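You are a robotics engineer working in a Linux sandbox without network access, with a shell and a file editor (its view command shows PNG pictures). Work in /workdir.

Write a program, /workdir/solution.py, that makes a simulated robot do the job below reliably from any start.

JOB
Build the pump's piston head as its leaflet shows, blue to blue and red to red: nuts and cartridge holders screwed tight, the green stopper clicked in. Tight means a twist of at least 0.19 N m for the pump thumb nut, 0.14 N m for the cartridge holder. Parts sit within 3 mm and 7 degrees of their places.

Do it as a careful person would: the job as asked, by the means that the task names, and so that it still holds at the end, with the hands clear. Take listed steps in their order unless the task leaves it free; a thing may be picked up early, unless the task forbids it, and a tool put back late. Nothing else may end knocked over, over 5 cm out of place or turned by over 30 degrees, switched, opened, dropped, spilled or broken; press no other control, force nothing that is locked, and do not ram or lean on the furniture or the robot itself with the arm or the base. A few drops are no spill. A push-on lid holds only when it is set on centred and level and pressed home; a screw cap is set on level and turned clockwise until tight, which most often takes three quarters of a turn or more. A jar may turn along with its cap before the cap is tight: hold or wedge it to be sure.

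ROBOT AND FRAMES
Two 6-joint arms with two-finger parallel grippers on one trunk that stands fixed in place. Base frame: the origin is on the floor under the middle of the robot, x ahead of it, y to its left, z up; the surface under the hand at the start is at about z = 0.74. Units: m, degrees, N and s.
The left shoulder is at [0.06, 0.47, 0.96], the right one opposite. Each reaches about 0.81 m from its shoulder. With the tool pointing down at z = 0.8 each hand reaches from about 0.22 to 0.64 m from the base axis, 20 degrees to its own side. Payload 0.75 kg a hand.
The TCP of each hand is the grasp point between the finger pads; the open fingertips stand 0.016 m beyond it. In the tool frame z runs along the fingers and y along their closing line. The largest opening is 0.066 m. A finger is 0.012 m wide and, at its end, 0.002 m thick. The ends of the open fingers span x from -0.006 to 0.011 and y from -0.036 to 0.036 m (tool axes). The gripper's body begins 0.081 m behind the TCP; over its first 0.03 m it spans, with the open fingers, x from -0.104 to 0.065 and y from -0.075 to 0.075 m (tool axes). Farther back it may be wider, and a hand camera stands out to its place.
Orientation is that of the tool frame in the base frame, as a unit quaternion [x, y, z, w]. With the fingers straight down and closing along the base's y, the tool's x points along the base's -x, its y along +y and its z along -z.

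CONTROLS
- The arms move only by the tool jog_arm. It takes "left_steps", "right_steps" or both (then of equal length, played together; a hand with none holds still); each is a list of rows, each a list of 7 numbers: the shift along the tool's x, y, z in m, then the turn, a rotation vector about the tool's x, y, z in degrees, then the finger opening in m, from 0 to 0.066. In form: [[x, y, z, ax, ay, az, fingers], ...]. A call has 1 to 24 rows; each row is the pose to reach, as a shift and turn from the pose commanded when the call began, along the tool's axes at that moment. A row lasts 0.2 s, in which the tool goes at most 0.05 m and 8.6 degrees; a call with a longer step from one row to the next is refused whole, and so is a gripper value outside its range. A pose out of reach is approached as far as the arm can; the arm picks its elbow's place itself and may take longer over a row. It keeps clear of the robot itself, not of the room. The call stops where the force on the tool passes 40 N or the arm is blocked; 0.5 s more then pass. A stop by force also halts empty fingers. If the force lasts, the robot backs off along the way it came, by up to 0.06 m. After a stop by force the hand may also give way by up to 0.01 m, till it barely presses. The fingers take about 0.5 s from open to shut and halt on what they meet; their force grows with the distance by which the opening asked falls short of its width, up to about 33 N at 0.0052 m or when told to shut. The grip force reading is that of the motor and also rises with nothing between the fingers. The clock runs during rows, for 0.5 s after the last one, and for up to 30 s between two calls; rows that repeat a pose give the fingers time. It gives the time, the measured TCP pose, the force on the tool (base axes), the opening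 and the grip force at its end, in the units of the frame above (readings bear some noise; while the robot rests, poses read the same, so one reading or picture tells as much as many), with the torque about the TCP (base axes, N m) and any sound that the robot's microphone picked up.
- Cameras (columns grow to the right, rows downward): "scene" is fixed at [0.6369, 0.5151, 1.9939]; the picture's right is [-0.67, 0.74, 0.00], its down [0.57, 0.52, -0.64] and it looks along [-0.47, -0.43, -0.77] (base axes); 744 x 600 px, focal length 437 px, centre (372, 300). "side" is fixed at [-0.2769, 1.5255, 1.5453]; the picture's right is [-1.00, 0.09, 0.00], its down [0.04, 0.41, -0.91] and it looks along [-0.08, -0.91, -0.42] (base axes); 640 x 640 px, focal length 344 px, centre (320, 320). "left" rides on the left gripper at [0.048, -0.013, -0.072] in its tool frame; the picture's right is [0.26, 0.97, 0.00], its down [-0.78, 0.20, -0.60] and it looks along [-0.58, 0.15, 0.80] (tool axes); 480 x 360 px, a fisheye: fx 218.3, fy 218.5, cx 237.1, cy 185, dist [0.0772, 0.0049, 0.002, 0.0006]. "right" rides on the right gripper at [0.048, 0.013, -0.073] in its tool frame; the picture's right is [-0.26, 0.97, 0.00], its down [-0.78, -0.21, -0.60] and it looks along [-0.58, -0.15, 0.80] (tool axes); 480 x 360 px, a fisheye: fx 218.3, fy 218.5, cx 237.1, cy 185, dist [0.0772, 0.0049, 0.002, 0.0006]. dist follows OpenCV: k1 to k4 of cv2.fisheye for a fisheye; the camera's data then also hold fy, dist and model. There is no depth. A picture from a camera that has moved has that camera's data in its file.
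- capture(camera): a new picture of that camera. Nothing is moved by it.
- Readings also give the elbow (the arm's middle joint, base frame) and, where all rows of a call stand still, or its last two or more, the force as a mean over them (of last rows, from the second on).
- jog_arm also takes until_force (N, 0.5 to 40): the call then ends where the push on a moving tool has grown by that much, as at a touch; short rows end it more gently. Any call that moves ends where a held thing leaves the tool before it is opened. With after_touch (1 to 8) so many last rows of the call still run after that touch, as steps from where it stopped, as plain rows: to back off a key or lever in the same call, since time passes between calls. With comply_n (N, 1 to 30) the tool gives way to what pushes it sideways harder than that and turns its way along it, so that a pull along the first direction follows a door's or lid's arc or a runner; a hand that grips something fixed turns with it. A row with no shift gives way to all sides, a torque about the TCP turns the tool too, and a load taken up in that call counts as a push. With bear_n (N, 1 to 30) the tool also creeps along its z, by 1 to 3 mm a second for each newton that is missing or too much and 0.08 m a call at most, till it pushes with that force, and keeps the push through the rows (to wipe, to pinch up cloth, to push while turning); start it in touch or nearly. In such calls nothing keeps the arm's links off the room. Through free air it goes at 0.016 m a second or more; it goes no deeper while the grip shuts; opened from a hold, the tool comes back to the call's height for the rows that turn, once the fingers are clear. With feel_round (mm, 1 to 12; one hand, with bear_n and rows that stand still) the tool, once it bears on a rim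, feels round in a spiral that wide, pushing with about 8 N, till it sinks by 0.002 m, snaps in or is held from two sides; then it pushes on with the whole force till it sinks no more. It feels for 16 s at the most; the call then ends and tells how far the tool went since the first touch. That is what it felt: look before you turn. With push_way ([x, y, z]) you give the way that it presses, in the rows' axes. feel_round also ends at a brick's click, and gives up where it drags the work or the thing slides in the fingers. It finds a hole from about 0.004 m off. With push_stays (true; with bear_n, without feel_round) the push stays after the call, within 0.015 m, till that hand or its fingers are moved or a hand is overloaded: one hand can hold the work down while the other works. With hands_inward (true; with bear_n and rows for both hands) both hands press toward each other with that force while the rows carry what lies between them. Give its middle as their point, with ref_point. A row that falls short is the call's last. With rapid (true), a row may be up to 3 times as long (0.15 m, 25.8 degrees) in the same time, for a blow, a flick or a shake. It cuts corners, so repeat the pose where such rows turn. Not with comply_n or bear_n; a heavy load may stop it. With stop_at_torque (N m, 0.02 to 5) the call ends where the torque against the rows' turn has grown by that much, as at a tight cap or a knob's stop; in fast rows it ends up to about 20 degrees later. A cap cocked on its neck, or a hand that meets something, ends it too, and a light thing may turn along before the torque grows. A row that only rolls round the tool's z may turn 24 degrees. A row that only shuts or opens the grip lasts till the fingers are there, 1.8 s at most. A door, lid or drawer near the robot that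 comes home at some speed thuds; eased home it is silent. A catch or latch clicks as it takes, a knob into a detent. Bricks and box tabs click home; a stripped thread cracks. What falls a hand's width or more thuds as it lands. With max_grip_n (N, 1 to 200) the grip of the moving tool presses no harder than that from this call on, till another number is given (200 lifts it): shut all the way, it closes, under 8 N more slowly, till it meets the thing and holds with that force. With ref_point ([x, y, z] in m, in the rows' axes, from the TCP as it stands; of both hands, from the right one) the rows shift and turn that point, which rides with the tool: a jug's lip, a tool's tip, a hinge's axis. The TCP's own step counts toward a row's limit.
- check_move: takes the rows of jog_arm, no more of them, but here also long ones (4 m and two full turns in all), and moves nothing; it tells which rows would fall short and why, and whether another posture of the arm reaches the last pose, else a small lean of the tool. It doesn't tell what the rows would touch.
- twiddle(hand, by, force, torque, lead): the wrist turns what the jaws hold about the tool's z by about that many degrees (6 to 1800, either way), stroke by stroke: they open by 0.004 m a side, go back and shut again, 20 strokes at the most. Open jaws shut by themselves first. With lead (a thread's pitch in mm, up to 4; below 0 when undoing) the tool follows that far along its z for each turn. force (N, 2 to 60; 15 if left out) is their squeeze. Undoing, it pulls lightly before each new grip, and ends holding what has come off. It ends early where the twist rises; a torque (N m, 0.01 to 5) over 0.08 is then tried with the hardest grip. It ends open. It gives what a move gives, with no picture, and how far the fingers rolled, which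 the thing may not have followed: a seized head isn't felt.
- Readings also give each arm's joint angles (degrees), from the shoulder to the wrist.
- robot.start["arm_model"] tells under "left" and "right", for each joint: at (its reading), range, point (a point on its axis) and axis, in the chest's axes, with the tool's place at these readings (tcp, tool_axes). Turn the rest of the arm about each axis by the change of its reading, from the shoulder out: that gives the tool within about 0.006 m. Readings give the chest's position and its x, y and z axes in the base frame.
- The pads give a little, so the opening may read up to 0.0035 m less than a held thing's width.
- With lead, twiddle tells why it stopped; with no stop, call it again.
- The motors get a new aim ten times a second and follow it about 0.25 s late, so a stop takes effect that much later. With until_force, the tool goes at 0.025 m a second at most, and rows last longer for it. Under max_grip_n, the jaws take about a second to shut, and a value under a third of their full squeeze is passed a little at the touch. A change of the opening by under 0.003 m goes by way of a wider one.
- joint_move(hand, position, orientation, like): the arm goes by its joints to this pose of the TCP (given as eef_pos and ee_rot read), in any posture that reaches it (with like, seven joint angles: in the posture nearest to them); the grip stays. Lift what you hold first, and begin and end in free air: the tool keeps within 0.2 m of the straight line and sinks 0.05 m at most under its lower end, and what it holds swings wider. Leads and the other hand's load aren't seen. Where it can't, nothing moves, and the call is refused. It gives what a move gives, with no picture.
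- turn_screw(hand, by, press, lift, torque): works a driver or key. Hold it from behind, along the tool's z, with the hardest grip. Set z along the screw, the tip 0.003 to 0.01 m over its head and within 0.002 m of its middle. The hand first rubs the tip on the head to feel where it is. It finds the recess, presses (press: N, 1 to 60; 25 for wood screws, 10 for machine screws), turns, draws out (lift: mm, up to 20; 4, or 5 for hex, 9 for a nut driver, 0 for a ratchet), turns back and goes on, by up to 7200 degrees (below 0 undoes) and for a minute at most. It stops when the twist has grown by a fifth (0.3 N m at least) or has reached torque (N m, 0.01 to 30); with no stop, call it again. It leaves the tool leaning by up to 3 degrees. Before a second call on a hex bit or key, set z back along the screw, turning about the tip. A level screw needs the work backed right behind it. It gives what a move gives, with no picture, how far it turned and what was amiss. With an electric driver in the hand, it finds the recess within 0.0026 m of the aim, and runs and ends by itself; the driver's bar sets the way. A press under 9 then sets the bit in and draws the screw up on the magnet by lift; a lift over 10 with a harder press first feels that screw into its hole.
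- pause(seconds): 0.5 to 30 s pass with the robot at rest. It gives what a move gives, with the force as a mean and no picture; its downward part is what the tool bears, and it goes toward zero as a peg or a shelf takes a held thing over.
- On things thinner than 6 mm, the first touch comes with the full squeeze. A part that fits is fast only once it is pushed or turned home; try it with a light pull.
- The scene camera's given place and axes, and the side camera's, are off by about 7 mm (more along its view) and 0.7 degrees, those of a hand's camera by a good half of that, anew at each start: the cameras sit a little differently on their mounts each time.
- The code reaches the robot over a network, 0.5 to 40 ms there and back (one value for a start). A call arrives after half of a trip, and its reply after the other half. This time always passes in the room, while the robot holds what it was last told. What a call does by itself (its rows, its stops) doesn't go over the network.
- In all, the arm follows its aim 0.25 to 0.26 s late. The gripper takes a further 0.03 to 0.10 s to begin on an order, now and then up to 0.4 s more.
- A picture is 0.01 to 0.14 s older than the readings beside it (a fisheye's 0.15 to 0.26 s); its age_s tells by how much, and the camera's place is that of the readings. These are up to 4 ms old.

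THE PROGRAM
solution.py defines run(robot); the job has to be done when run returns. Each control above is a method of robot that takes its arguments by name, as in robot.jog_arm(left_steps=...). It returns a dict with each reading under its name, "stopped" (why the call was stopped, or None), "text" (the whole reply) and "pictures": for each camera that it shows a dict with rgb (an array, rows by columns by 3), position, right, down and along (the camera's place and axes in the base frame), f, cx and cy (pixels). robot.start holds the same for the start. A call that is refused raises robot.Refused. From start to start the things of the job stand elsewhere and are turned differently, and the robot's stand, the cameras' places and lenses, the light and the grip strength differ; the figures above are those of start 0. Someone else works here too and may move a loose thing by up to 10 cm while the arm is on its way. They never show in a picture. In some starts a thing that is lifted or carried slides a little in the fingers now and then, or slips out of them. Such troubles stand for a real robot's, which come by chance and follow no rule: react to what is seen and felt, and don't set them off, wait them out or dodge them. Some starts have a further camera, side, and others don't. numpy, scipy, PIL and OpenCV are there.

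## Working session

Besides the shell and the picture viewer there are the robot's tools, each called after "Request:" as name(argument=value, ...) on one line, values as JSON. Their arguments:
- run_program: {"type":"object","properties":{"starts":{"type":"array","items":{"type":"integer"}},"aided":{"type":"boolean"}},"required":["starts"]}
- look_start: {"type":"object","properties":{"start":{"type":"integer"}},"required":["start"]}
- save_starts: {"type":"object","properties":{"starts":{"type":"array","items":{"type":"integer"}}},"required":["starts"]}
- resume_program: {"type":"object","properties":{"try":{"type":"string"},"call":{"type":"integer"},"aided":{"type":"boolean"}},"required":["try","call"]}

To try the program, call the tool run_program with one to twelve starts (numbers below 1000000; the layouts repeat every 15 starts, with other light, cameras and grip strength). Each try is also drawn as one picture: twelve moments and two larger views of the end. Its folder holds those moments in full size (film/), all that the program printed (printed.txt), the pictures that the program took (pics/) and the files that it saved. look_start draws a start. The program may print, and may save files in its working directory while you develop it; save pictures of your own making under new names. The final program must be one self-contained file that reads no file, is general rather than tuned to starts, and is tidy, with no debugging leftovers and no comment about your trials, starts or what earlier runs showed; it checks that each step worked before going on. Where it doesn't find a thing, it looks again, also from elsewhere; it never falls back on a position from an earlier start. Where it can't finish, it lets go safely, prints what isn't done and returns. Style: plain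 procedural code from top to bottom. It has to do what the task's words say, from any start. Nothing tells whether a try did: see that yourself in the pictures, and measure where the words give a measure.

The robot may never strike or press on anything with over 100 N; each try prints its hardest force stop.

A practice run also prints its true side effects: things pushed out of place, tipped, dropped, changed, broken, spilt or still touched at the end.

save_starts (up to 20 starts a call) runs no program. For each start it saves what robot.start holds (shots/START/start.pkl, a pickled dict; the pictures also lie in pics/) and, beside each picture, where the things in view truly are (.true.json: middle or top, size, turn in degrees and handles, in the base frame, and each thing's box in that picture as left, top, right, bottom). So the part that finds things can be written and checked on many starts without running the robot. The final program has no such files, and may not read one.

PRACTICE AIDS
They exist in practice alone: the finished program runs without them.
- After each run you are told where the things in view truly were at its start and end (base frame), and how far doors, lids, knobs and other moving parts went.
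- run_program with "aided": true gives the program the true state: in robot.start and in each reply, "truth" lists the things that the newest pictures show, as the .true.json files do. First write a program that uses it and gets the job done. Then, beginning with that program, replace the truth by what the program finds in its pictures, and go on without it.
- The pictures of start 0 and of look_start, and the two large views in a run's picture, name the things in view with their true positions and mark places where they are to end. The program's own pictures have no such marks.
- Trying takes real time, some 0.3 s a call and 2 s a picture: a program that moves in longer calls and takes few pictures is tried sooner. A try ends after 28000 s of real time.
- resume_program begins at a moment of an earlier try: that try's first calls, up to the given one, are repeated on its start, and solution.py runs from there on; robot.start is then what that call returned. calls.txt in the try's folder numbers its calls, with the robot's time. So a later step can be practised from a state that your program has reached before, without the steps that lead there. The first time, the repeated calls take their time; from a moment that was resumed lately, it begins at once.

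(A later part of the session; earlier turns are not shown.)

```bash
cd /workdir && cat src/80_handling.py
```

```text
# ---------------------------------------------------------------- handling parts

# Sideways offsets with which a part feels for its guide.
FEELING = [np.zeros(3)] * 2 + [radius * MM * rot_z(2.4 * i)[:, 0] for i, radius in enumerate(np.linspace(1.2, 2.8, 7))]


def see_part(arm, part):
    """Looks at a part that is not held and fits it anew. Raises Trouble if it isn't there or close by."""
    view, fits = look(arm), []
    rise, lean = (0.3, 0.3) if tilt(part.T) < 3 * DEG else (2, 3)
    for far, reaches, belief in ((2.5, (8, 3, 3), 1), (7, (26, 8, 3, 3), 0.85)):
        doubt = (spread((far, far, rise), (lean, lean, far if part.kind.long else lean))
                 + spread_at(view.spread, part.T[:3, 3] - view.C[:3, 3]))
        fit = fit_part([view], part.name, part.T, doubt, [cell.tray] + without(cell.parts, part), reaches)
        fits.append((belief * fit.quality, fit))
    quality, seen = max(fits, key=lambda each: each[0])
    if quality < 0.35:
        raise Trouble(f"the {part.name} is not where it was expected")
    part.T = seen.T


def gripping(arm):
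    """Tells whether the fingers are shut on something as wide as their part."""
    return -5 * MM < arm.opening - arm.width < 2.5 * MM


def check_grip(arm):
    if not gripping(arm):
        raise Trouble(f"the {arm.hand} hand doesn't hold the {arm.load.name}")


def clicked():
    return any("snap" in sound or "click" in sound for sound in cell.sounds)


def see_hold(arm):
    """Looks how the held part sits in the fingers. It counts as slid only if that fits the picture much better."""
    check_grip(arm)
    part, view = arm.load, look(arm)
    tool = view.C @ inverse(arm.mount)
    prior, fits = tool @ arm.hold, []
    for doubt, reaches, belief in ((arm.hold_spread, (4, 3, 3), 1), (spread((2.5, 0.7, 2.5), (1.5, 5, 1)), (10, 3, 3), 0.9),
                                   (spread((5, 0.7, 5), (2, 12, 1)), (20, 8, 3, 3), 0.8)):
        doubt = spread_at(respread(tool[:3, :3], doubt), prior[:3, 3] - carried(tool, TIP))
        fit = fit_part([view], part.name, prior, doubt, [cell.tray] + without(cell.parts, part), reaches)
        fits.append((belief * fit.quality, fit))
    seen = max(fits, key=lambda each: each[0])[1]
    part.T, arm.hold, arm.hold_spread = seen.T, inverse(tool) @ seen.T, spread((0.5, 0.3, 0.5), (0.7, 1.2, 0.4))
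    return step_between(prior, seen.T)


def reach_down(arm, goal):
    """Lowers the open fingers round a part."""
    glide(arm, shifted(goal, 1.5 * MM * UP), 0.012)
    settle(arm, pose(TIP), goal @ pose(TIP), 1.5 * MM)


def take(plan):
    """Goes to a part, looks at it closely and grips it."""
    arm, part = plan.arm, plan.part
    if np.isinf(plan.cost):
        raise Trouble(f"no hand can get the {part.name} to its place")
    park(cell.arms[OTHER[arm.hand]])
    arm.asked = min(plan.width + 0.024, WIDEST)
    travel(arm, shifted(part.T @ plan.grip, 0.035 * UP))
    see_part(arm, part)
    arm.asked = min(plan.width + 0.014, WIDEST)
    reach_down(arm, part.T @ plan.grip)
    set_grip(arm, 0)
    arm.load, arm.width, arm.hold = part, plan.width, inverse(tool_pose(arm)) @ part.T
    arm.hold[1, 3] -= carried(arm.hold @ plan.grip, TIP)[1]
    arm.hold_spread = spread((1.2, 0.7, 1), (1.5, 2, 1))
    check_grip(arm)


def lift(arm, height=0.035):
    follow(arm, joint_line(arm, arm.q, raised(arm, arm.q, height / 3))
           + joint_line(arm, raised(arm, arm.q, height / 3), raised(arm, arm.q, height)), free=False)


def held_height(arm, target):
    return (tool_pose(arm) @ arm.hold - target)[2, 3]


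def line_up(arm, target, rise):
    """Brings the held part to just over a place that is higher than target by rise. Gives that place."""
    for _ in range(3):
        targets, costs = heading_costs(arm, target, rise + 0.02)
        if np.isinf(costs.min()):
            raise Trouble(f"the {arm.load.name} sits awkwardly in the fingers")
        entry = shifted(targets[costs.argmin()], rise * UP)
        travel(arm, shifted(entry, 0.02 * UP) @ inverse(arm.hold))
        if length(see_hold(arm)[3:]) < 4 * DEG:
            break
    glide(arm, shifted(entry, 6 * MM * UP) @ inverse(arm.hold), 0.006)
    see_hold(arm)
    settle(arm, arm.hold, shifted(entry, 3.5 * MM * UP), 0.7 * MM)
    return entry


def work_in(arm, entry, depth):
    """Lowers the held part along its guide with a light push. Gives how far below entry it got.

    Where it is held up, it is raised a little and set down again, farther off each time.
    """
    for attempt, offset in enumerate(FEELING):
        place, stalls = shifted(entry, offset), 0
        if attempt:
            hover = shifted(place, (held_height(arm, entry) + 3 * MM) * UP)
            glide(arm, shifted(hover, 2 * MM * UP) @ inverse(arm.hold), free=False)
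            settle(arm, arm.hold, hover, 0.9 * MM)
        reached = -held_height(arm, entry)
        while stalls < 2:
            if reached > 4.5 * MM and not stalls:
                sink(arm, min(depth - reached + 3 * MM, 6 * MM + reached / 3))
            else:
                steer(arm, arm.hold, place, press=5 * MM)
            check_grip(arm)
            before, reached = reached, -held_height(arm, entry)
            if reached > depth - 1.5 * MM or clicked():
                return reached
            stalls = 0 if reached > before + 1.2 * MM else stalls + 1
        if attempt and reached > depth - 2.5 * MM:
            break
    return reached


def let_go(arm):
    """Opens the fingers without any push left in the arm, and lifts them off."""
    relax(arm)
    set_grip(arm, arm.width + 0.009)
    if arm.load:
        arm.load.T, arm.load = tool_pose(arm) @ arm.hold, None
    lift(arm, 0.04)


def put_down(arm, place):
    """Sets the held part down on the tray."""
    part = arm.load
    place = line_up(arm, place, 0)
    for _ in range(3):
        steer(arm, arm.hold, place, press=2 * MM)
        if held_height(arm, place) < 0.8 * MM:
            break
    let_go(arm)
    part.T = place
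    see_part(arm, part)


def see_seated(arm, part, seat):
    """Looks how a part that was let go stands on its guide."""
    view = look(arm)
    seen = fit_seated([view], part.name, seat, (part.T - seat)[2, 3], [cell.tray] + without(cell.parts, part))
    if seen.quality < 0.33:
        raise Trouble(f"the {part.name} is not on its guide")
    part.T, part.fitted = seen.T, True


def press_down(arm, seat):
    """Presses the held part harder and harder, until it is on its seat or, if it is the stopper, clicks."""
    for push in (5, 9, 14, 20):
        if clicked() or (arm.load.name != "stopper" and held_height(arm, seat) < MM):
            return
        sink(arm, push * MM)


def set_in(arm, target):
    """Sets the held part on its guide. Where it finds no way in, it is lifted, looked at and lined up again."""
    part, kind = arm.load, arm.load.kind
    depth, seat = kind.entry - kind.release, shifted(target, -kind.release * UP)
    cell.sounds = []
    for _ in range(3):
        reached = work_in(arm, line_up(arm, target, depth), depth)
        if reached > max(depth - 6 * MM, 4.5 * MM) or clicked():
            break
        lift(arm, max(reached, 0) + 0.02)
        see_hold(arm)
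    else:
        raise Trouble(f"the {part.name} does not go in")
    if part.name == "stopper":
        press_down(arm, seat)
    let_go(arm)
    see_seated(arm, part, seat)


def push_home(part, seat):
    """Grips a part again and presses it down, if it hangs on its guide or, being the stopper, has not clicked."""
    for _ in range(3):
        if (part.T - seat)[2, 3] < 2.2 * MM and (part.name != "stopper" or clicked()):
            return
        plan = plan_carry(part, [seat])
        take(plan)
        press_down(plan.arm, seat)
        let_go(plan.arm)
        see_seated(plan.arm, part, seat)
    raise Trouble(f"the {part.name} does not go home")
```

```bash
cd /workdir && cat src/85_screwing.py src/90_job.py src/45_looking.py src/70_survey.py
```

```text
# ---------------------------------------------------------------- screwing

def swing(plan, centre, end, pace):
    """Aims that swing the hand to this azimuth, pace by pace, with its fingertips at centre."""
    arm = plan.arm
    start = wrapped(heading(tool_pose(arm)[:3, 1]) - np.pi / 2)
    azimuths = np.linspace(start, end, 2 + int(abs(end - start) / pace))[1:]
    return leading_aims(arm, arm.q, [motor_angles(arm, shifted(grip_pose(azimuth, plan.lean, 0), centre))
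                                     for azimuth in azimuths])


def twist(arm, centre):
    """The torque that a hand reads about the vertical through centre, the joints' friction included."""
    force, torque = cell.reply[arm.hand + "_contact_force"], cell.reply[arm.hand + "_ft_torque"]
    return torque[2] + np.cross(tool_pose(arm)[:3, 3] - centre, force)[2]


def regrip(plan, centre):
    """Opens the fingers, swings them back round their part and shuts them on it."""
    arm = plan.arm
    arm.way = np.zeros(6)
    rest = arm.q - joint_lag(arm, arm.q, arm.way)
    back = swing(plan, centre + MM * UP, plan.azimuths[0], 20 * DEG)
    send(arm, [rest] * 2 + back + back[-1:] * 2, [arm.width + 0.012] * (len(back) + 3) + [arm.width - 0.01], rapid=True)
    check_grip(arm)


def quick_stroke(plan, centre):
    """Turns the gripped part clockwise in one go. Tells whether a growing twist stopped it."""
    forth = swing(plan, centre, plan.azimuths[-1], 20 * DEG)
    try:
        send(plan.arm, forth + forth[-1:], rapid=True, stop_at_torque=plan.arm.load.kind.tight)
    except Trouble:
        if "torque" not in str(cell.reply["stopped"]):
            raise
        return True
    return False


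def slow_stroke(plan, centre, goal):
    """Turns the gripped part clockwise in small steps. Tells whether the twist at rest reached goal."""
    twists = [0]
    for aim in swing(plan, centre, plan.azimuths[-1], 4 * DEG):
        send(plan.arm, [aim])
        check_grip(plan.arm)
        twists.append(twist(plan.arm, centre))
        if np.mean(twists[-2:]) > goal:
            return True
    return False


def screw_down(part, seat):
    """Runs a part down its thread with quick strokes, then tightens it slowly, with a margin over the friction."""
    plan = plan_strokes(part, seat)
    arm, kind, (height, width) = plan.arm, part.kind, part.kind.grips[0]
    advance = kind.lead * (plan.azimuths[0] - plan.azimuths[-1]) / (2 * np.pi)
    middle = shifted(grip_pose(plan.azimuths.mean(), plan.lean, height), seat[:3, 3])
    park(cell.arms[OTHER[arm.hand]])
    idle_twists, snug, tight = [0.1], False, False
    for _ in range(10):
        arm.asked, arm.width = width + 0.016, width
        travel(arm, shifted(middle, 0.04 * UP))
        see_seated(arm, part, seat)
        gap = max((part.T - seat)[2, 3], 0)
        if tight and gap < 2 * MM:
            return
        reach_down(arm, shifted(middle, gap * UP))
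        arm.load, arm.hold = part, inverse(tool_pose(arm)) @ part.T
        for count in range(int((gap + 1.5 * MM) / advance)):
            centre = seat[:3, 3] + (height + max(gap - count * advance, 0)) * UP
            regrip(plan, centre)
            if snug:
                snug = tight = slow_stroke(plan, centre, np.median(idle_twists) + 1.4 * kind.tight)
            else:
                snug = quick_stroke(plan, centre)
            if snug:
                break
            idle_twists.append(np.clip(twist(arm, centre), 0.06, 0.2))
        arm.load = None
        set_grip(arm, width + 0.012)
        if not arm.aim_known:
            guess_aim(arm)
        lift(arm, 0.03)
    raise Trouble(f"the {part.name} does not get tight")

# ---------------------------------------------------------------- the job

def wake(robot):
    """Sets up what is known before anything has been seen."""
    cell.robot, cell.parts, cell.sounds = robot, [], []
    cell.arms = {hand: SimpleNamespace(hand=hand, shoulder=np.array([0.06, 0.47 * SIDE[hand], 0.96]), fixes=[],
                                       lags=np.zeros((2, 6)), mount=drawn_mount(hand), asked=WIDEST, load=None,
                                       parked=False) for hand in HANDS}
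    cell.tray, cell.table = SimpleNamespace(T=np.eye(4), shape=TRAY), SimpleNamespace(T=np.eye(4), shape=TABLE)
    for kind in KINDS.values():
        kind.table = grip_table(kind)
    take_readings(robot.start)


def put_aside(arm):
    """Puts the held part down on the nearest free place that the arm can get it to."""
    part = arm.load
    part.T = tool_pose(arm) @ arm.hold
    over_block = length(within(cell.tray.T, part.T[:3, 3])[:2]) < 0.07
    lift(arm, 0.02 + over_block * part.kind.entry)
    for place in sorted(resting_places(part), key=lambda T: length((T - part.T)[:3, 3])):
        if np.isfinite(heading_costs(arm, place, 0.02)[1].min()):
            put_down(arm, place)
            return
    raise Trouble(f"there is no place for the {part.name}")


def free_hands():
    """Puts down whatever a hand still holds and takes both hands clear."""
    for arm in cell.arms.values():
        if arm.load and not arm.load.fitted and gripping(arm):
            put_aside(arm)
        elif not arm.parked:
            arm.load = None
            set_grip(arm, arm.opening + 0.01)
            lift(arm)
        park(arm)


def bring(name, seat):
    """Sets a loose part of this kind on its guide, by way of resting places if need be. Gives the part."""
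    seats = [seat, seat @ pose(axes=rot_z(np.pi))] if name == "wash housing" else [seat]
    targets = [shifted(T, KINDS[name].release * UP) for T in seats]
    for _ in range(5):
        plans = [plan_carry(part, targets) for part in cell.parts if part.name == name and not part.fitted]
        if not plans:
            raise Trouble(f"no loose {name} is to be seen")
        plan = min(plans, key=lambda each: each.cost)
        take(plan)
        lift(plan.arm)
        if plan.direct:
            set_in(plan.arm, plan.target)
            return plan.part
        put_down(plan.arm, plan.target)
    raise Trouble(f"the {name} does not get to its place")


def fit(name, y):
    """Fits one part at this y on the block. After any trouble it goes on from what a new survey shows."""
    seat, part, trouble = cell.tray.T @ pose((0, y, KINDS[name].seat_z)), None, None
    for _ in range(6):
        try:
            if trouble:
                print(f"Looking again, as {trouble}.")
                free_hands()
                if part:
                    part.fitted = False
                part = survey(name, seat)
            part = part or bring(name, seat)
            if part.kind.lead:
                screw_down(part, seat)
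            else:
                push_home(part, seat)
            return
        except (Trouble, cell.robot.Refused) as error:
            trouble = error
    raise Trouble(trouble)


def run(robot):
    steps = [(name, y) for name, kind in KINDS.items() for y in kind.seats]
    wake(robot)
    try:
        meet_tray()
        survey()
        while steps:
            fit(*steps[0])
            steps.pop(0)
        print("The piston head is built.")
    except (Trouble, robot.Refused) as trouble:
        print(f"Gave up, as {trouble}. Not done: {', '.join(name for name, _ in steps)}.")
    for _ in range(3):
        try:
            free_hands()
            break
        except (Trouble, robot.Refused) as trouble:
            print(f"The hands are not clear yet, as {trouble}.")

# ---------------------------------------------------------------- looking

# One finger in the tool's frame, in millimetres, with y counted from its pad: sharp edges and two hulls.
FINGER_EDGES = np.array([[(6.65, 0.08, 15.76), (-1.41, 0, 15.58)], [(-1.41, 0, 15.58), (-22.96, 5.94, -44.49)],
                         [(7.98, 1.83, 16.96), (15.18, 16.98, -18.49)], [(2.11, 1.89, -2.36), (-15.93, 6.86, -52.57)],
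                         [(2.11, 1.89, -2.36), (10.35, 6.14, -43.96)]])
FINGER_HULLS = [np.array([(7, 0, 16), (-2, 0, 16), (8.5, 2.5, 16), (-2, 2.5, 16), (18.5, 5.5, -38), (18.5, 26, -38),
                          (-25, 6, -48), (-25, 26, -40)]),
                np.array([(x, y, z) for y in (6, 26.5) for x, z in
                          ((18, -37), (25.5, -45), (27, -51), (24, -57), (19, -82), (-20, -82), (-26, -50))])]


def drawn_mount(hand):
    """The camera's pose in the tool's frame by the drawing."""
    side = SIDE[hand]
    axes = np.array([(0.256 * side, 0.9666, 0), (-0.7754, 0.2053 * side, -0.5972), (-0.5772, 0.153 * side, 0.8021)])
    return pose((0.0483, -0.0122 * side, -0.0729), Rotation.from_matrix(axes.T).as_matrix())


def fit_mount(arm, pictures):
    """Finds how the camera sits on the hand from pictures of its wide open fingers."""
    lines = [(edge + (0, WIDEST / 2 / MM, 0)) * (1, side, 1) for edge in FINGER_EDGES for side in (-1, 1)]
    fingers = SimpleNamespace(T=np.eye(4), shape=shape(lines=lines))
    arm.mount = drawn_mount(arm.hand)
    views = [develop(picture, arm.mount) for picture in pictures]
    for reach in (28, 8, 3, 3):
        for view in views:
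            view.C = arm.mount
        sets = [(view, *visible_edges(view, [fingers], [], 5)[:2]) for view in views]
        step = register(sets, arm.mount[:3, 3], step_between(drawn_mount(arm.hand), arm.mount), spread(3, 0.3), reach)[0]
        arm.mount = moved(arm.mount, -step)


def hand_view(arm, picture):
    """A view of a hand's picture with the fingers masked, placed where the arm is taken to be."""
    view = develop(picture, arm.mount)
    fingers = np.zeros(view.clear.shape, np.uint8)
    for hull, side in itertools.product(FINGER_HULLS, (-1, 1)):
        corners = (hull * MM + (0, arm.opening / 2, 0)) * (1, side, 1)
        points = np.vstack([(corners[:, None] * share + corners * (1 - share)).reshape(-1, 3) for share in (0.25, 0.5)])
        cv2.fillConvexPoly(fingers, cv2.convexHull(project(view, points).round().astype(np.int32)), 1)
    view.clear *= 1 - cv2.dilate(fingers, np.ones((5, 5), np.uint8))
    error, doubt = pose_error(arm, arm.q)
    tool = moved(chain(arm, arm.q)[0], error)
    view.arm, view.q, view.C = arm, arm.q, tool @ arm.mount
    view.spread = spread_at(doubt + spread(0.35, 0.15), view.C[:3, 3] - tool[:3, 3])
    return view


def locate(view):
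    """Fits a view to the tray and the parts fitted so far. A good fit becomes a fix for its arm."""
    arm, prior, doubt = view.arm, view.C, view.spread
    reaches = (40, 16, 8, 3)[np.searchsorted((-2.5, -1.2), -np.sqrt(doubt[3:, 3:].trace()) / DEG):]
    landmarks = [cell.tray] + [part for part in cell.parts if part.fitted and part.kind.long]
    fit_camera(view, landmarks, without(cell.parts, *landmarks), 2 * doubt, reaches)
    view.located = view.match > 0.45 and view.support > 25
    if not view.located:
        view.C, view.spread = prior, doubt
        return
    tool = view.C @ inverse(arm.mount)
    arm.fixes.append(SimpleNamespace(q=view.q, terms=error_terms(arm, view.q),
                                     error=step_between(chain(arm, view.q)[0], tool),
                                     spread=spread_at(view.spread, tool[:3, 3] - view.C[:3, 3]) + spread(0.15, 0.08)))


def balance(view):
    """Sets view.tint (hue, saturation and value, with the table's grey as white) and view.dots (dark spots)."""
    places = plan_grid((-0.24, -0.5), (0.11, 0.5), 0.01)
    pixels = project(view, floor_points(places))
    expected = np.where(on_tray(places)[..., None], TRAY_COLOUR, 1)
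    ratios = (sample(view.image, pixels) / expected)[sample(view.clear, pixels) > 0.99]
    white = np.median(ratios, axis=0) if len(ratios) else view.image.mean((0, 1))
    view.tint = cv2.cvtColor((view.image / white).astype(np.float32), cv2.COLOR_RGB2HSV)
    filled = cv2.morphologyEx(view.tint[..., 2], cv2.MORPH_CLOSE, cv2.getStructuringElement(cv2.MORPH_ELLIPSE, (13, 13)))
    view.dots = cv2.dilate(1 - view.tint[..., 2] / (filled + 0.01), np.ones((3, 3)))


def look(arm):
    """Takes a picture with a hand's camera and locates it."""
    view = hand_view(arm, cell.robot.capture(camera=arm.hand)["pictures"][arm.hand])
    if arm.load:
        arm.load.T = tool_pose(arm) @ arm.hold
    locate(view)
    balance(view)
    return view

# ---------------------------------------------------------------- surveying

# The spots on its own side of the tray at which each hand looks.
SPOTS = np.array([(-0.1, 0.2), (-0.1, 0.05), (-0.22, 0.05), (-0.22, 0.22), (-0.22, 0.38), (-0.08, 0.38),
                  (0.05, 0.38), (0.05, 0.22), (0.05, 0.06)])


def viewpoint(arm, spot, height):
    """A free tool pose, as steep as can be and at least this high over a spot, that points at it, or None."""
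    for rise, lean in itertools.product((0, 0.03, 0.06), np.arange(-5, 61, 5) * DEG):
        axes = hand_axes(heading(spot - arm.shoulder), lean)
        T = pose(spot - axes[:, 2] * (height + rise) / np.cos(lean), axes)
        if leeway(motor_angles(arm, T)) > 4 * DEG and gaps(placed_balls(T, hand_balls(WIDEST)), obstacles()).min() > 0.025:
            return T
    return None


def tour(spots, height):
    """Has each hand in turn look at the spots on its side. Gives the views."""
    views = []
    for arm in cell.arms.values():
        park(cell.arms[OTHER[arm.hand]])
        arm.asked = WIDEST
        for spot in floor_points(spots * (1, SIDE[arm.hand])):
            goal = viewpoint(arm, spot, height + 0.04 * (not arm.fixes))
            if goal is not None:
                travel(arm, goal)
                views.append(look(arm))
    return views


def meet_tray():
    """Finds the cameras' mounts and, roughly, the tray. Until it is fitted, the leaflet counts as a wall behind it."""
    pictures = {hand: [cell.robot.start["pictures"][hand]] for hand in HANDS}
    views = [hand_view(arm, pictures[hand][0]) for hand, arm in cell.arms.items()]
    for x, y in ((0.36, 0.26), (0.42, 0.18), (0.32, 0.4)):
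        for hand, arm in cell.arms.items():
            restate(arm, posture(arm, pose((x, y * SIDE[hand], 1.02), hand_axes(-15 * DEG * SIDE[hand], 0))))
            pictures[hand].append(cell.robot.capture(camera=hand)["pictures"][hand])
            fit_mount(arm, pictures[hand])
            views.append(hand_view(arm, pictures[hand][-1]))
        T = find_tray(views)
        if T is not None:
            cell.tray.T = cell.table.T = T
            cell.leaflet = SimpleNamespace(T=T @ pose((0.12, 0, 0), rot_y(28 * DEG)),
                                           shape=shape(filling=[(0, 20, -400, 400, 0, 300)]))
            return
    raise Trouble("the kit's tray is not to be seen")


def recentre(views):
    """Moves the tray, with all that was located on it, to where the readings of both arms put it on average."""
    fixes = [(fix, chain(arm, fix.q)[0]) for arm in cell.arms.values() for fix in arm.fixes]
    if not all(arm.fixes for arm in cell.arms.values()):
        raise Trouble("a hand's camera can't make out the tray")
    read = np.array([T[:3, 3] for _, T in fixes]) * (1, 1, 0)
    seen = read + np.array([fix.error[:3] for fix, _ in fixes]) * (1, 1, 0)
    a, b = seen - seen.mean(0), read - read.mean(0)
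    correction = pose(read.mean(0), rot_z(np.arctan2(np.cross(a, b)[:, 2].sum(), (a * b).sum()))) @ pose(-seen.mean(0))
    cell.tray.T = cell.table.T = correction @ cell.tray.T
    for fix, T in fixes:
        fix.error = step_between(T, correction @ moved(T, fix.error))
    for view in views:
        view.C = correction @ view.C


def survey(name=None, seat=None):
    """Finds all loose parts, looking again from elsewhere while any is missing.

    The first survey also finds the leaflet. A later one gives the named part if that sits over its seat.
    """
    views, seated = [], None
    for shift, height in (((0, 0), 0.18), ((0.06, 0.08), 0.14)):
        views += tour(SPOTS + shift, height)
        if not name:
            recentre(views)
            leaflet = find_leaflet(views)
            if leaflet.match > 0.5:
                cell.leaflet = leaflet
        elif not seated:
            seen = fit_seated(nearest_views(views, seat[:3, 3]), name, seat, KINDS[name].release + 6 * MM,
                              [cell.tray] + [part for part in cell.parts if part.fitted])
            if seen.quality > 0.38:
                seated, seen.fitted = seen, True
                cell.parts.append(seated)
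        take_stock(views)
        if not any(map(missing, KINDS)):
            break
    return seated
```

```bash
cd /workdir && cat src/60_planning.py
```

```text
# ---------------------------------------------------------------- planning

# The middle of the fingertips' edge, where a part is pinched, in the tool's frame.
TIP = np.array([2.6, 0, 15]) * MM
REGRIP_COST = 6


def hand_balls(opening):
    """Balls (x, y, z, radius) that fill the gripper, in the tool's frame."""
    balls = [(53, -12, -86, 15), (53, 12, -86, 15), (-85, 0, -110, 30), (-50, 0, -108, 28)]
    balls += [(0, 0, z, 42) for z in (-135, -170, -205)]
    balls += [(x, y, -98, 19) for x in (-15, 15) for y in (-60, -40, -20, 0, 20, 40, 60)]
    levels = (-82, -51, -38, 16)
    for z in (14.8, 12.5, 9.5, 6, 1.5, -4, -11, -19, -28, -38, -50, -62, -74):
        back, front = np.interp(z, levels, (-20, -26, -22, -2)), np.interp(z, levels, (19, 27, 19, 7.5))
        inner, outer = np.interp(z, levels, (6, 6, 5.5, 0)), np.interp(z, levels, (26.5, 26.5, 26, 2))
        half = (outer - inner) / 2
        balls += [(x, side * (opening / 2 / MM + inner + half), z, 1.1 * half)
                  for x in np.linspace(back + half, front - half, 4) for side in (-1, 1)]
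    return np.array(balls) * MM


def part_balls(kind):
    """Balls that cover a part, in its own frame."""
    radius = min(kind.radius, 0.02)
    ends = max(kind.long / 2 - radius, 0)
    return np.array([(x, y, z, 1.2 * radius) for x in {radius - kind.radius, kind.radius - radius}
                     for y in np.unique(np.linspace(-ends, ends, 7))
                     for z in np.linspace(0, kind.height, 3 + int(kind.height / radius))[1:-1]])


def placed_balls(poses, balls):
    """Balls of a frame, for each of its poses."""
    centres = balls[:, :3] @ np.swapaxes(poses[..., :3, :3], -1, -2) + poses[..., None, :3, 3]
    return np.concatenate([centres, np.broadcast_to(balls[:, 3:], (*centres.shape[:-1], 1))], -1)


def gaps(balls, bodies, far=0.03):
    """Each ball's distance from the nearest body, up to far."""
    flat = balls.reshape(-1, 4)
    gap = np.full(len(flat), far)
    for body in bodies:
        boxes, cones = body.shape.boxes, body.shape.cones
        radii = cones[:, 4:].max(1)
        centres = np.vstack([boxes[:, :3], np.c_[cones[:, :2], cones[:, 2:4].mean(1)]])
        halves = np.vstack([boxes[:, 3:], np.c_[radii, radii, (cones[:, 3] - cones[:, 2]) / 2]])
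        local = within(body.T, flat[:, :3])
        near = np.flatnonzero(((local + flat[:, 3:] + far > (centres - halves).min(0))
                               & (local - flat[:, 3:] - far < (centres + halves).max(0))).all(1))
        for index, (centre, half) in enumerate(zip(centres, halves)):
            offset = np.abs(local[near] - centre)
            beyond = offset - half if index < len(boxes) else np.c_[length(offset[:, :2]), offset[:, 2]] - half[1:]
            distance = length(np.maximum(beyond, 0)) + np.minimum(beyond.max(1), 0)
            gap[near] = np.minimum(gap[near], distance - flat[near, 3])
    return gap.reshape(balls.shape[:-1])


def obstacles(*ignored):
    return [TRUNK, cell.table, cell.tray, cell.leaflet] + without(cell.parts, *ignored)


def hand_axes(azimuth, lean):
    """Tool axes with the fingers pointing down, leaning towards azimuth and closing level."""
    return rot_z(azimuth) @ rot_y(np.pi - lean)


def joint_line(arm, start, end):
    """Postures from start to end, close enough for a row each."""
    poses = [chain(arm, start + share * (end - start))[0] for share in np.linspace(0, 1, 7)]
    steps = np.array([step_between(a, b) for a, b in zip(poses, poses[1:])])
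    count = 1 + int(6 * max(length(steps[:, :3]).max() / 0.04, length(steps[:, 3:]).max() / (7.5 * DEG)))
    return [start + (end - start) * (i + 1) / count for i in range(count)]


def raised(arm, q, rise):
    """The posture with the tool higher by rise, drawn in where the arm would not reach."""
    T = shifted(chain(arm, q)[0], rise * UP)
    wrist = T[:3, 3] - HAND * T[:3, 2] - arm.shoulder
    excess = max(length(wrist[:2]) - np.sqrt(max(0.59 ** 2 - wrist[2] ** 2, 0.04)), 0)
    return np.clip(posture(arm, shifted(T, -excess * unit(wrist * (1, 1, 0)))), JOINT_LOW, JOINT_HIGH)


def route_gaps(arm, route):
    """The room round the hand and its load at and between the postures of a route."""
    balls = hand_balls(max(arm.opening, arm.asked))
    if arm.load:
        balls = np.vstack([balls, placed_balls(arm.hold, part_balls(arm.load.kind))])
    fine = [a + share * (b - a) for a, b in zip(route, route[1:]) for share in (0, 1 / 3, 2 / 3)] + route[-1:]
    poses = np.array([chain(arm, q)[0] for q in fine])
    return gaps(placed_balls(poses, balls), obstacles(arm.load)).min(1)


def travel(arm, goal):
    """Takes the hand to a true pose by the lowest route that keeps clear of everything."""
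    start, end = arm.q, motor_angles(arm, goal)
    levels = [chain(arm, q)[0][2, 3] for q in (start, end)]
    best, least = None, np.inf
    for top in (0, max(levels), *(max(levels) + np.array([0.03, 0.06, 0.1, 0.14, 0.19]))):
        corners = [start] + [raised(arm, q, top - z) for q, z in zip((start, end), levels) if top > z + 0.005] + [end]
        route = [start] + [q for a, b in zip(corners, corners[1:]) for q in joint_line(arm, a, b)]
        room = route_gaps(arm, route)
        steps = np.arange(len(room)) * 1.5 * MM
        wanted = np.minimum(np.minimum(room[0] + steps, room[-1] + steps[::-1]) - 3 * MM, 0.022)
        lack = (wanted - room).max()
        if lack < least - MM:
            best, least = route, lack
        if lack <= 0:
            break
    if least > 0.02 or leeway(end) < -4 * DEG:
        raise Trouble(f"the {arm.hand} arm has no free way")
    follow(arm, best[1:-1] + [0.7 * best[-1] + 0.3 * best[-2], best[-1]])
    arm.parked = False
    if not arm.aim_known:
        restate(arm, end)


def park(arm):
    """Takes a hand up and out to its own side."""
    side = SIDE[arm.hand]
    if not arm.parked:
        travel(arm, pose((0.36, 0.52 * side, 0.98), hand_axes(10 * DEG * side, 10 * DEG)))
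        arm.parked = True


def grip_pose(azimuth, lean, height, cant=0.0):
    """The tool in a part's frame when it pinches the part's axis at this height, one finger lower by cant."""
    axes = hand_axes(azimuth, lean) @ rot_x(cant)
    return pose(height * UP - axes @ TIP, axes)


def grip_table(kind):
    """All grips on a kind of part, by height, lean and azimuth."""
    leans = (np.arange(-45, 66, 5) if kind.long else np.arange(-60, 91, 5)) * DEG
    azimuths, cants = ((-90, 90), range(-15, 16, 5)) if kind.long else (range(-180, 180, 10), [0])
    return np.array([[[grip_pose(azimuth * DEG, lean, height, cant * DEG) for azimuth in azimuths for cant in cants]
                      for lean in leans] for height, _ in kind.grips])


def stance_costs(arm, tools, opening, rise, bodies, lenient=False):
    """How awkward each tool pose is; infinite where it, or the pose higher by rise, can't be taken."""
    costs = np.full(tools.shape[:-2], np.inf)
    q = posture(arm, tools)
    if leeway(q).max() < -5 * DEG:
        return costs
    error = pose_error(arm, q.reshape(-1, 6)[np.argmin(np.abs(q[..., 3]) + np.abs(q[..., 5]) - 5 * leeway(q))])[0]
    read = tools.copy()
    read[..., :3, :3], read[..., :3, 3] = turn_matrix(-error[3:]) @ tools[..., :3, :3], tools[..., :3, 3] - error[:3]
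    q = posture(arm, read)
    spare = np.minimum(leeway(q), leeway(posture(arm, pose(rise * UP) @ read)))
    usable = spare > -4 * DEG * lenient
    balls = hand_balls(opening)
    room = gaps(placed_balls(tools[usable], balls), bodies) / (1 + length(balls[:, :3] - TIP) / 0.07)
    crowding = np.exp(-np.maximum(room, -2 * MM) / (1.3 * MM)).sum(1)
    costs[usable] = (np.where(room.min(1, initial=1) > -1.5 * MM * lenient, crowding, np.inf)
                     + 2 * np.exp(-spare[usable] / (4 * DEG)) + 0.3 * q[usable, 3] ** 2 + 0.15 * q[usable, 5] ** 2)
    return costs


def grip_costs(arm, part, T, rise, slack):
    """The cost of each grip in the table, with the part at T and the jaws wider than it by slack."""
    table = part.kind.table
    leaning = 2 * (1 + table[..., 2, 2]) + 3 * np.maximum(table[..., 2, 0], 0) + 20 * np.abs(table[..., 2, 1])
    return leaning + np.array([stance_costs(arm, T @ grips, min(width + slack, WIDEST), rise, obstacles(part))
                               for grips, (_, width) in zip(table, part.kind.grips)])


def resting_places(part):
    """Poses on the tray's floor where a part can be put down with room around it."""
    kind = part.kind
    turns = [rot_z(yaw * DEG) for yaw in range(0, 360, 30)]
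    attitudes = [pose(axes=turn) for turn in (turns if kind.long else turns[:1])]
    if tilt(part.T) > 60 * DEG:
        attitudes += [pose(kind.radius * UP, turn @ rot_x(np.pi / 2)) @ pose(-kind.height / 2 * UP) for turn in turns]
    places = []
    for attitude, y in itertools.product(attitudes, (-0.26, -0.13, 0, 0.13)):
        spots = floor_points(plan_grid((-0.18, y), (0.06, y + 0.13), 0.012)).reshape(-1, 3)
        poses = np.array([shifted(attitude, spot) for spot in spots])
        balls = placed_balls(poses, part_balls(kind))
        local = within(cell.tray.T, balls[..., :3])[..., :2]
        rim = np.minimum(local - TRAY_LOW, TRAY_HIGH - local).min(-1) - balls[..., 3] - 5 * MM
        fixtures = SimpleNamespace(T=cell.tray.T, shape=FIXTURES)
        room = np.minimum(gaps(balls, [fixtures] + without(cell.parts, part), 0.06), 2 * rim).min(1)
        if room.max() > 6 * MM:
            places.append(poses[room.argmax()])
    return places


def carrying_costs(part, poses, rise, slack):
    """Costs by pose, arm and grip. A round part may be turned at will, so only its best azimuth counts."""
    costs = np.array([[grip_costs(arm, part, T, rise, slack) for arm in cell.arms.values()] for T in poses])
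    return costs if part.kind.long else costs.min(-1, keepdims=True)


def plan_carry(part, seats):
    """The arm and grip for the next carry of a part: to one of the seats, or to a resting place on its way.

    A resting place lets the other arm take over, or the same arm with a better grip.
    """
    taking = np.array([grip_costs(arm, part, part.T, 0.035, 0.014) for arm in cell.arms.values()])
    targets, leaving = list(seats), carrying_costs(part, seats, part.kind.entry - part.kind.release + 0.02, 0.008)
    rests = resting_places(part) if (taking + leaving).min() > taking.min() + leaving.min() + REGRIP_COST else []
    if rests:
        resting = carrying_costs(part, rests, 0.035, 0.014)
        onward = leaving
        for _ in range(3):
            remaining = (resting + onward.min(0)).min((1, 2, 3, 4), keepdims=True)
            onward = np.concatenate([leaving, resting + REGRIP_COST + remaining])
        targets, leaving = targets + rests, onward
    total = taking + leaving
    target, arm, *grip = np.unravel_index(total.argmin(), total.shape)
    return SimpleNamespace(cost=total.min(), part=part, arm=cell.arms[HANDS[arm]], grip=part.kind.table[tuple(grip)],
                           width=part.kind.grips[grip[0], 1], target=targets[target], direct=target < len(seats))


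def heading_costs(arm, target, rise):
    """The target pose, turned in all ways about the held part's axis, and how awkward each is for the arm."""
    part = arm.load
    turns = [0] if part.kind.long else np.arange(0, 360, 5) * DEG
    targets = np.array([target @ pose(axes=rot_z(turn)) for turn in turns])
    return targets, stance_costs(arm, targets @ inverse(arm.hold), arm.opening + 0.008, rise, obstacles(part), True)


def plan_strokes(part, seat):
    """The arm, lean and range of azimuths with which a part is best turned on its seat."""
    height, width = part.kind.grips[0]
    leans, azimuths = np.arange(0, 56, 5) * DEG, np.arange(-170, 171, 10) * DEG
    tools = np.array([[shifted(grip_pose(azimuth, lean, height), seat[:3, 3]) for azimuth in azimuths] for lean in leans])
    plans = []
    for arm in cell.arms.values():
        for lean, costs in zip(leans, stance_costs(arm, tools, width + 0.013, 0.01, obstacles(part))):
            ends = np.flatnonzero(np.diff(np.r_[False, costs < 3, False])).reshape(-1, 2)
            plans += [SimpleNamespace(arm=arm, lean=lean, azimuths=azimuths[first:last][::-1],
                                      merit=min(azimuths[last - 1] - azimuths[first], np.pi) - lean)
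                      for first, last in ends if last > first + 3]
    if not plans:
        raise Trouble(f"no hand can turn the {part.name}")
    return max(plans, key=lambda plan: plan.merit)
```

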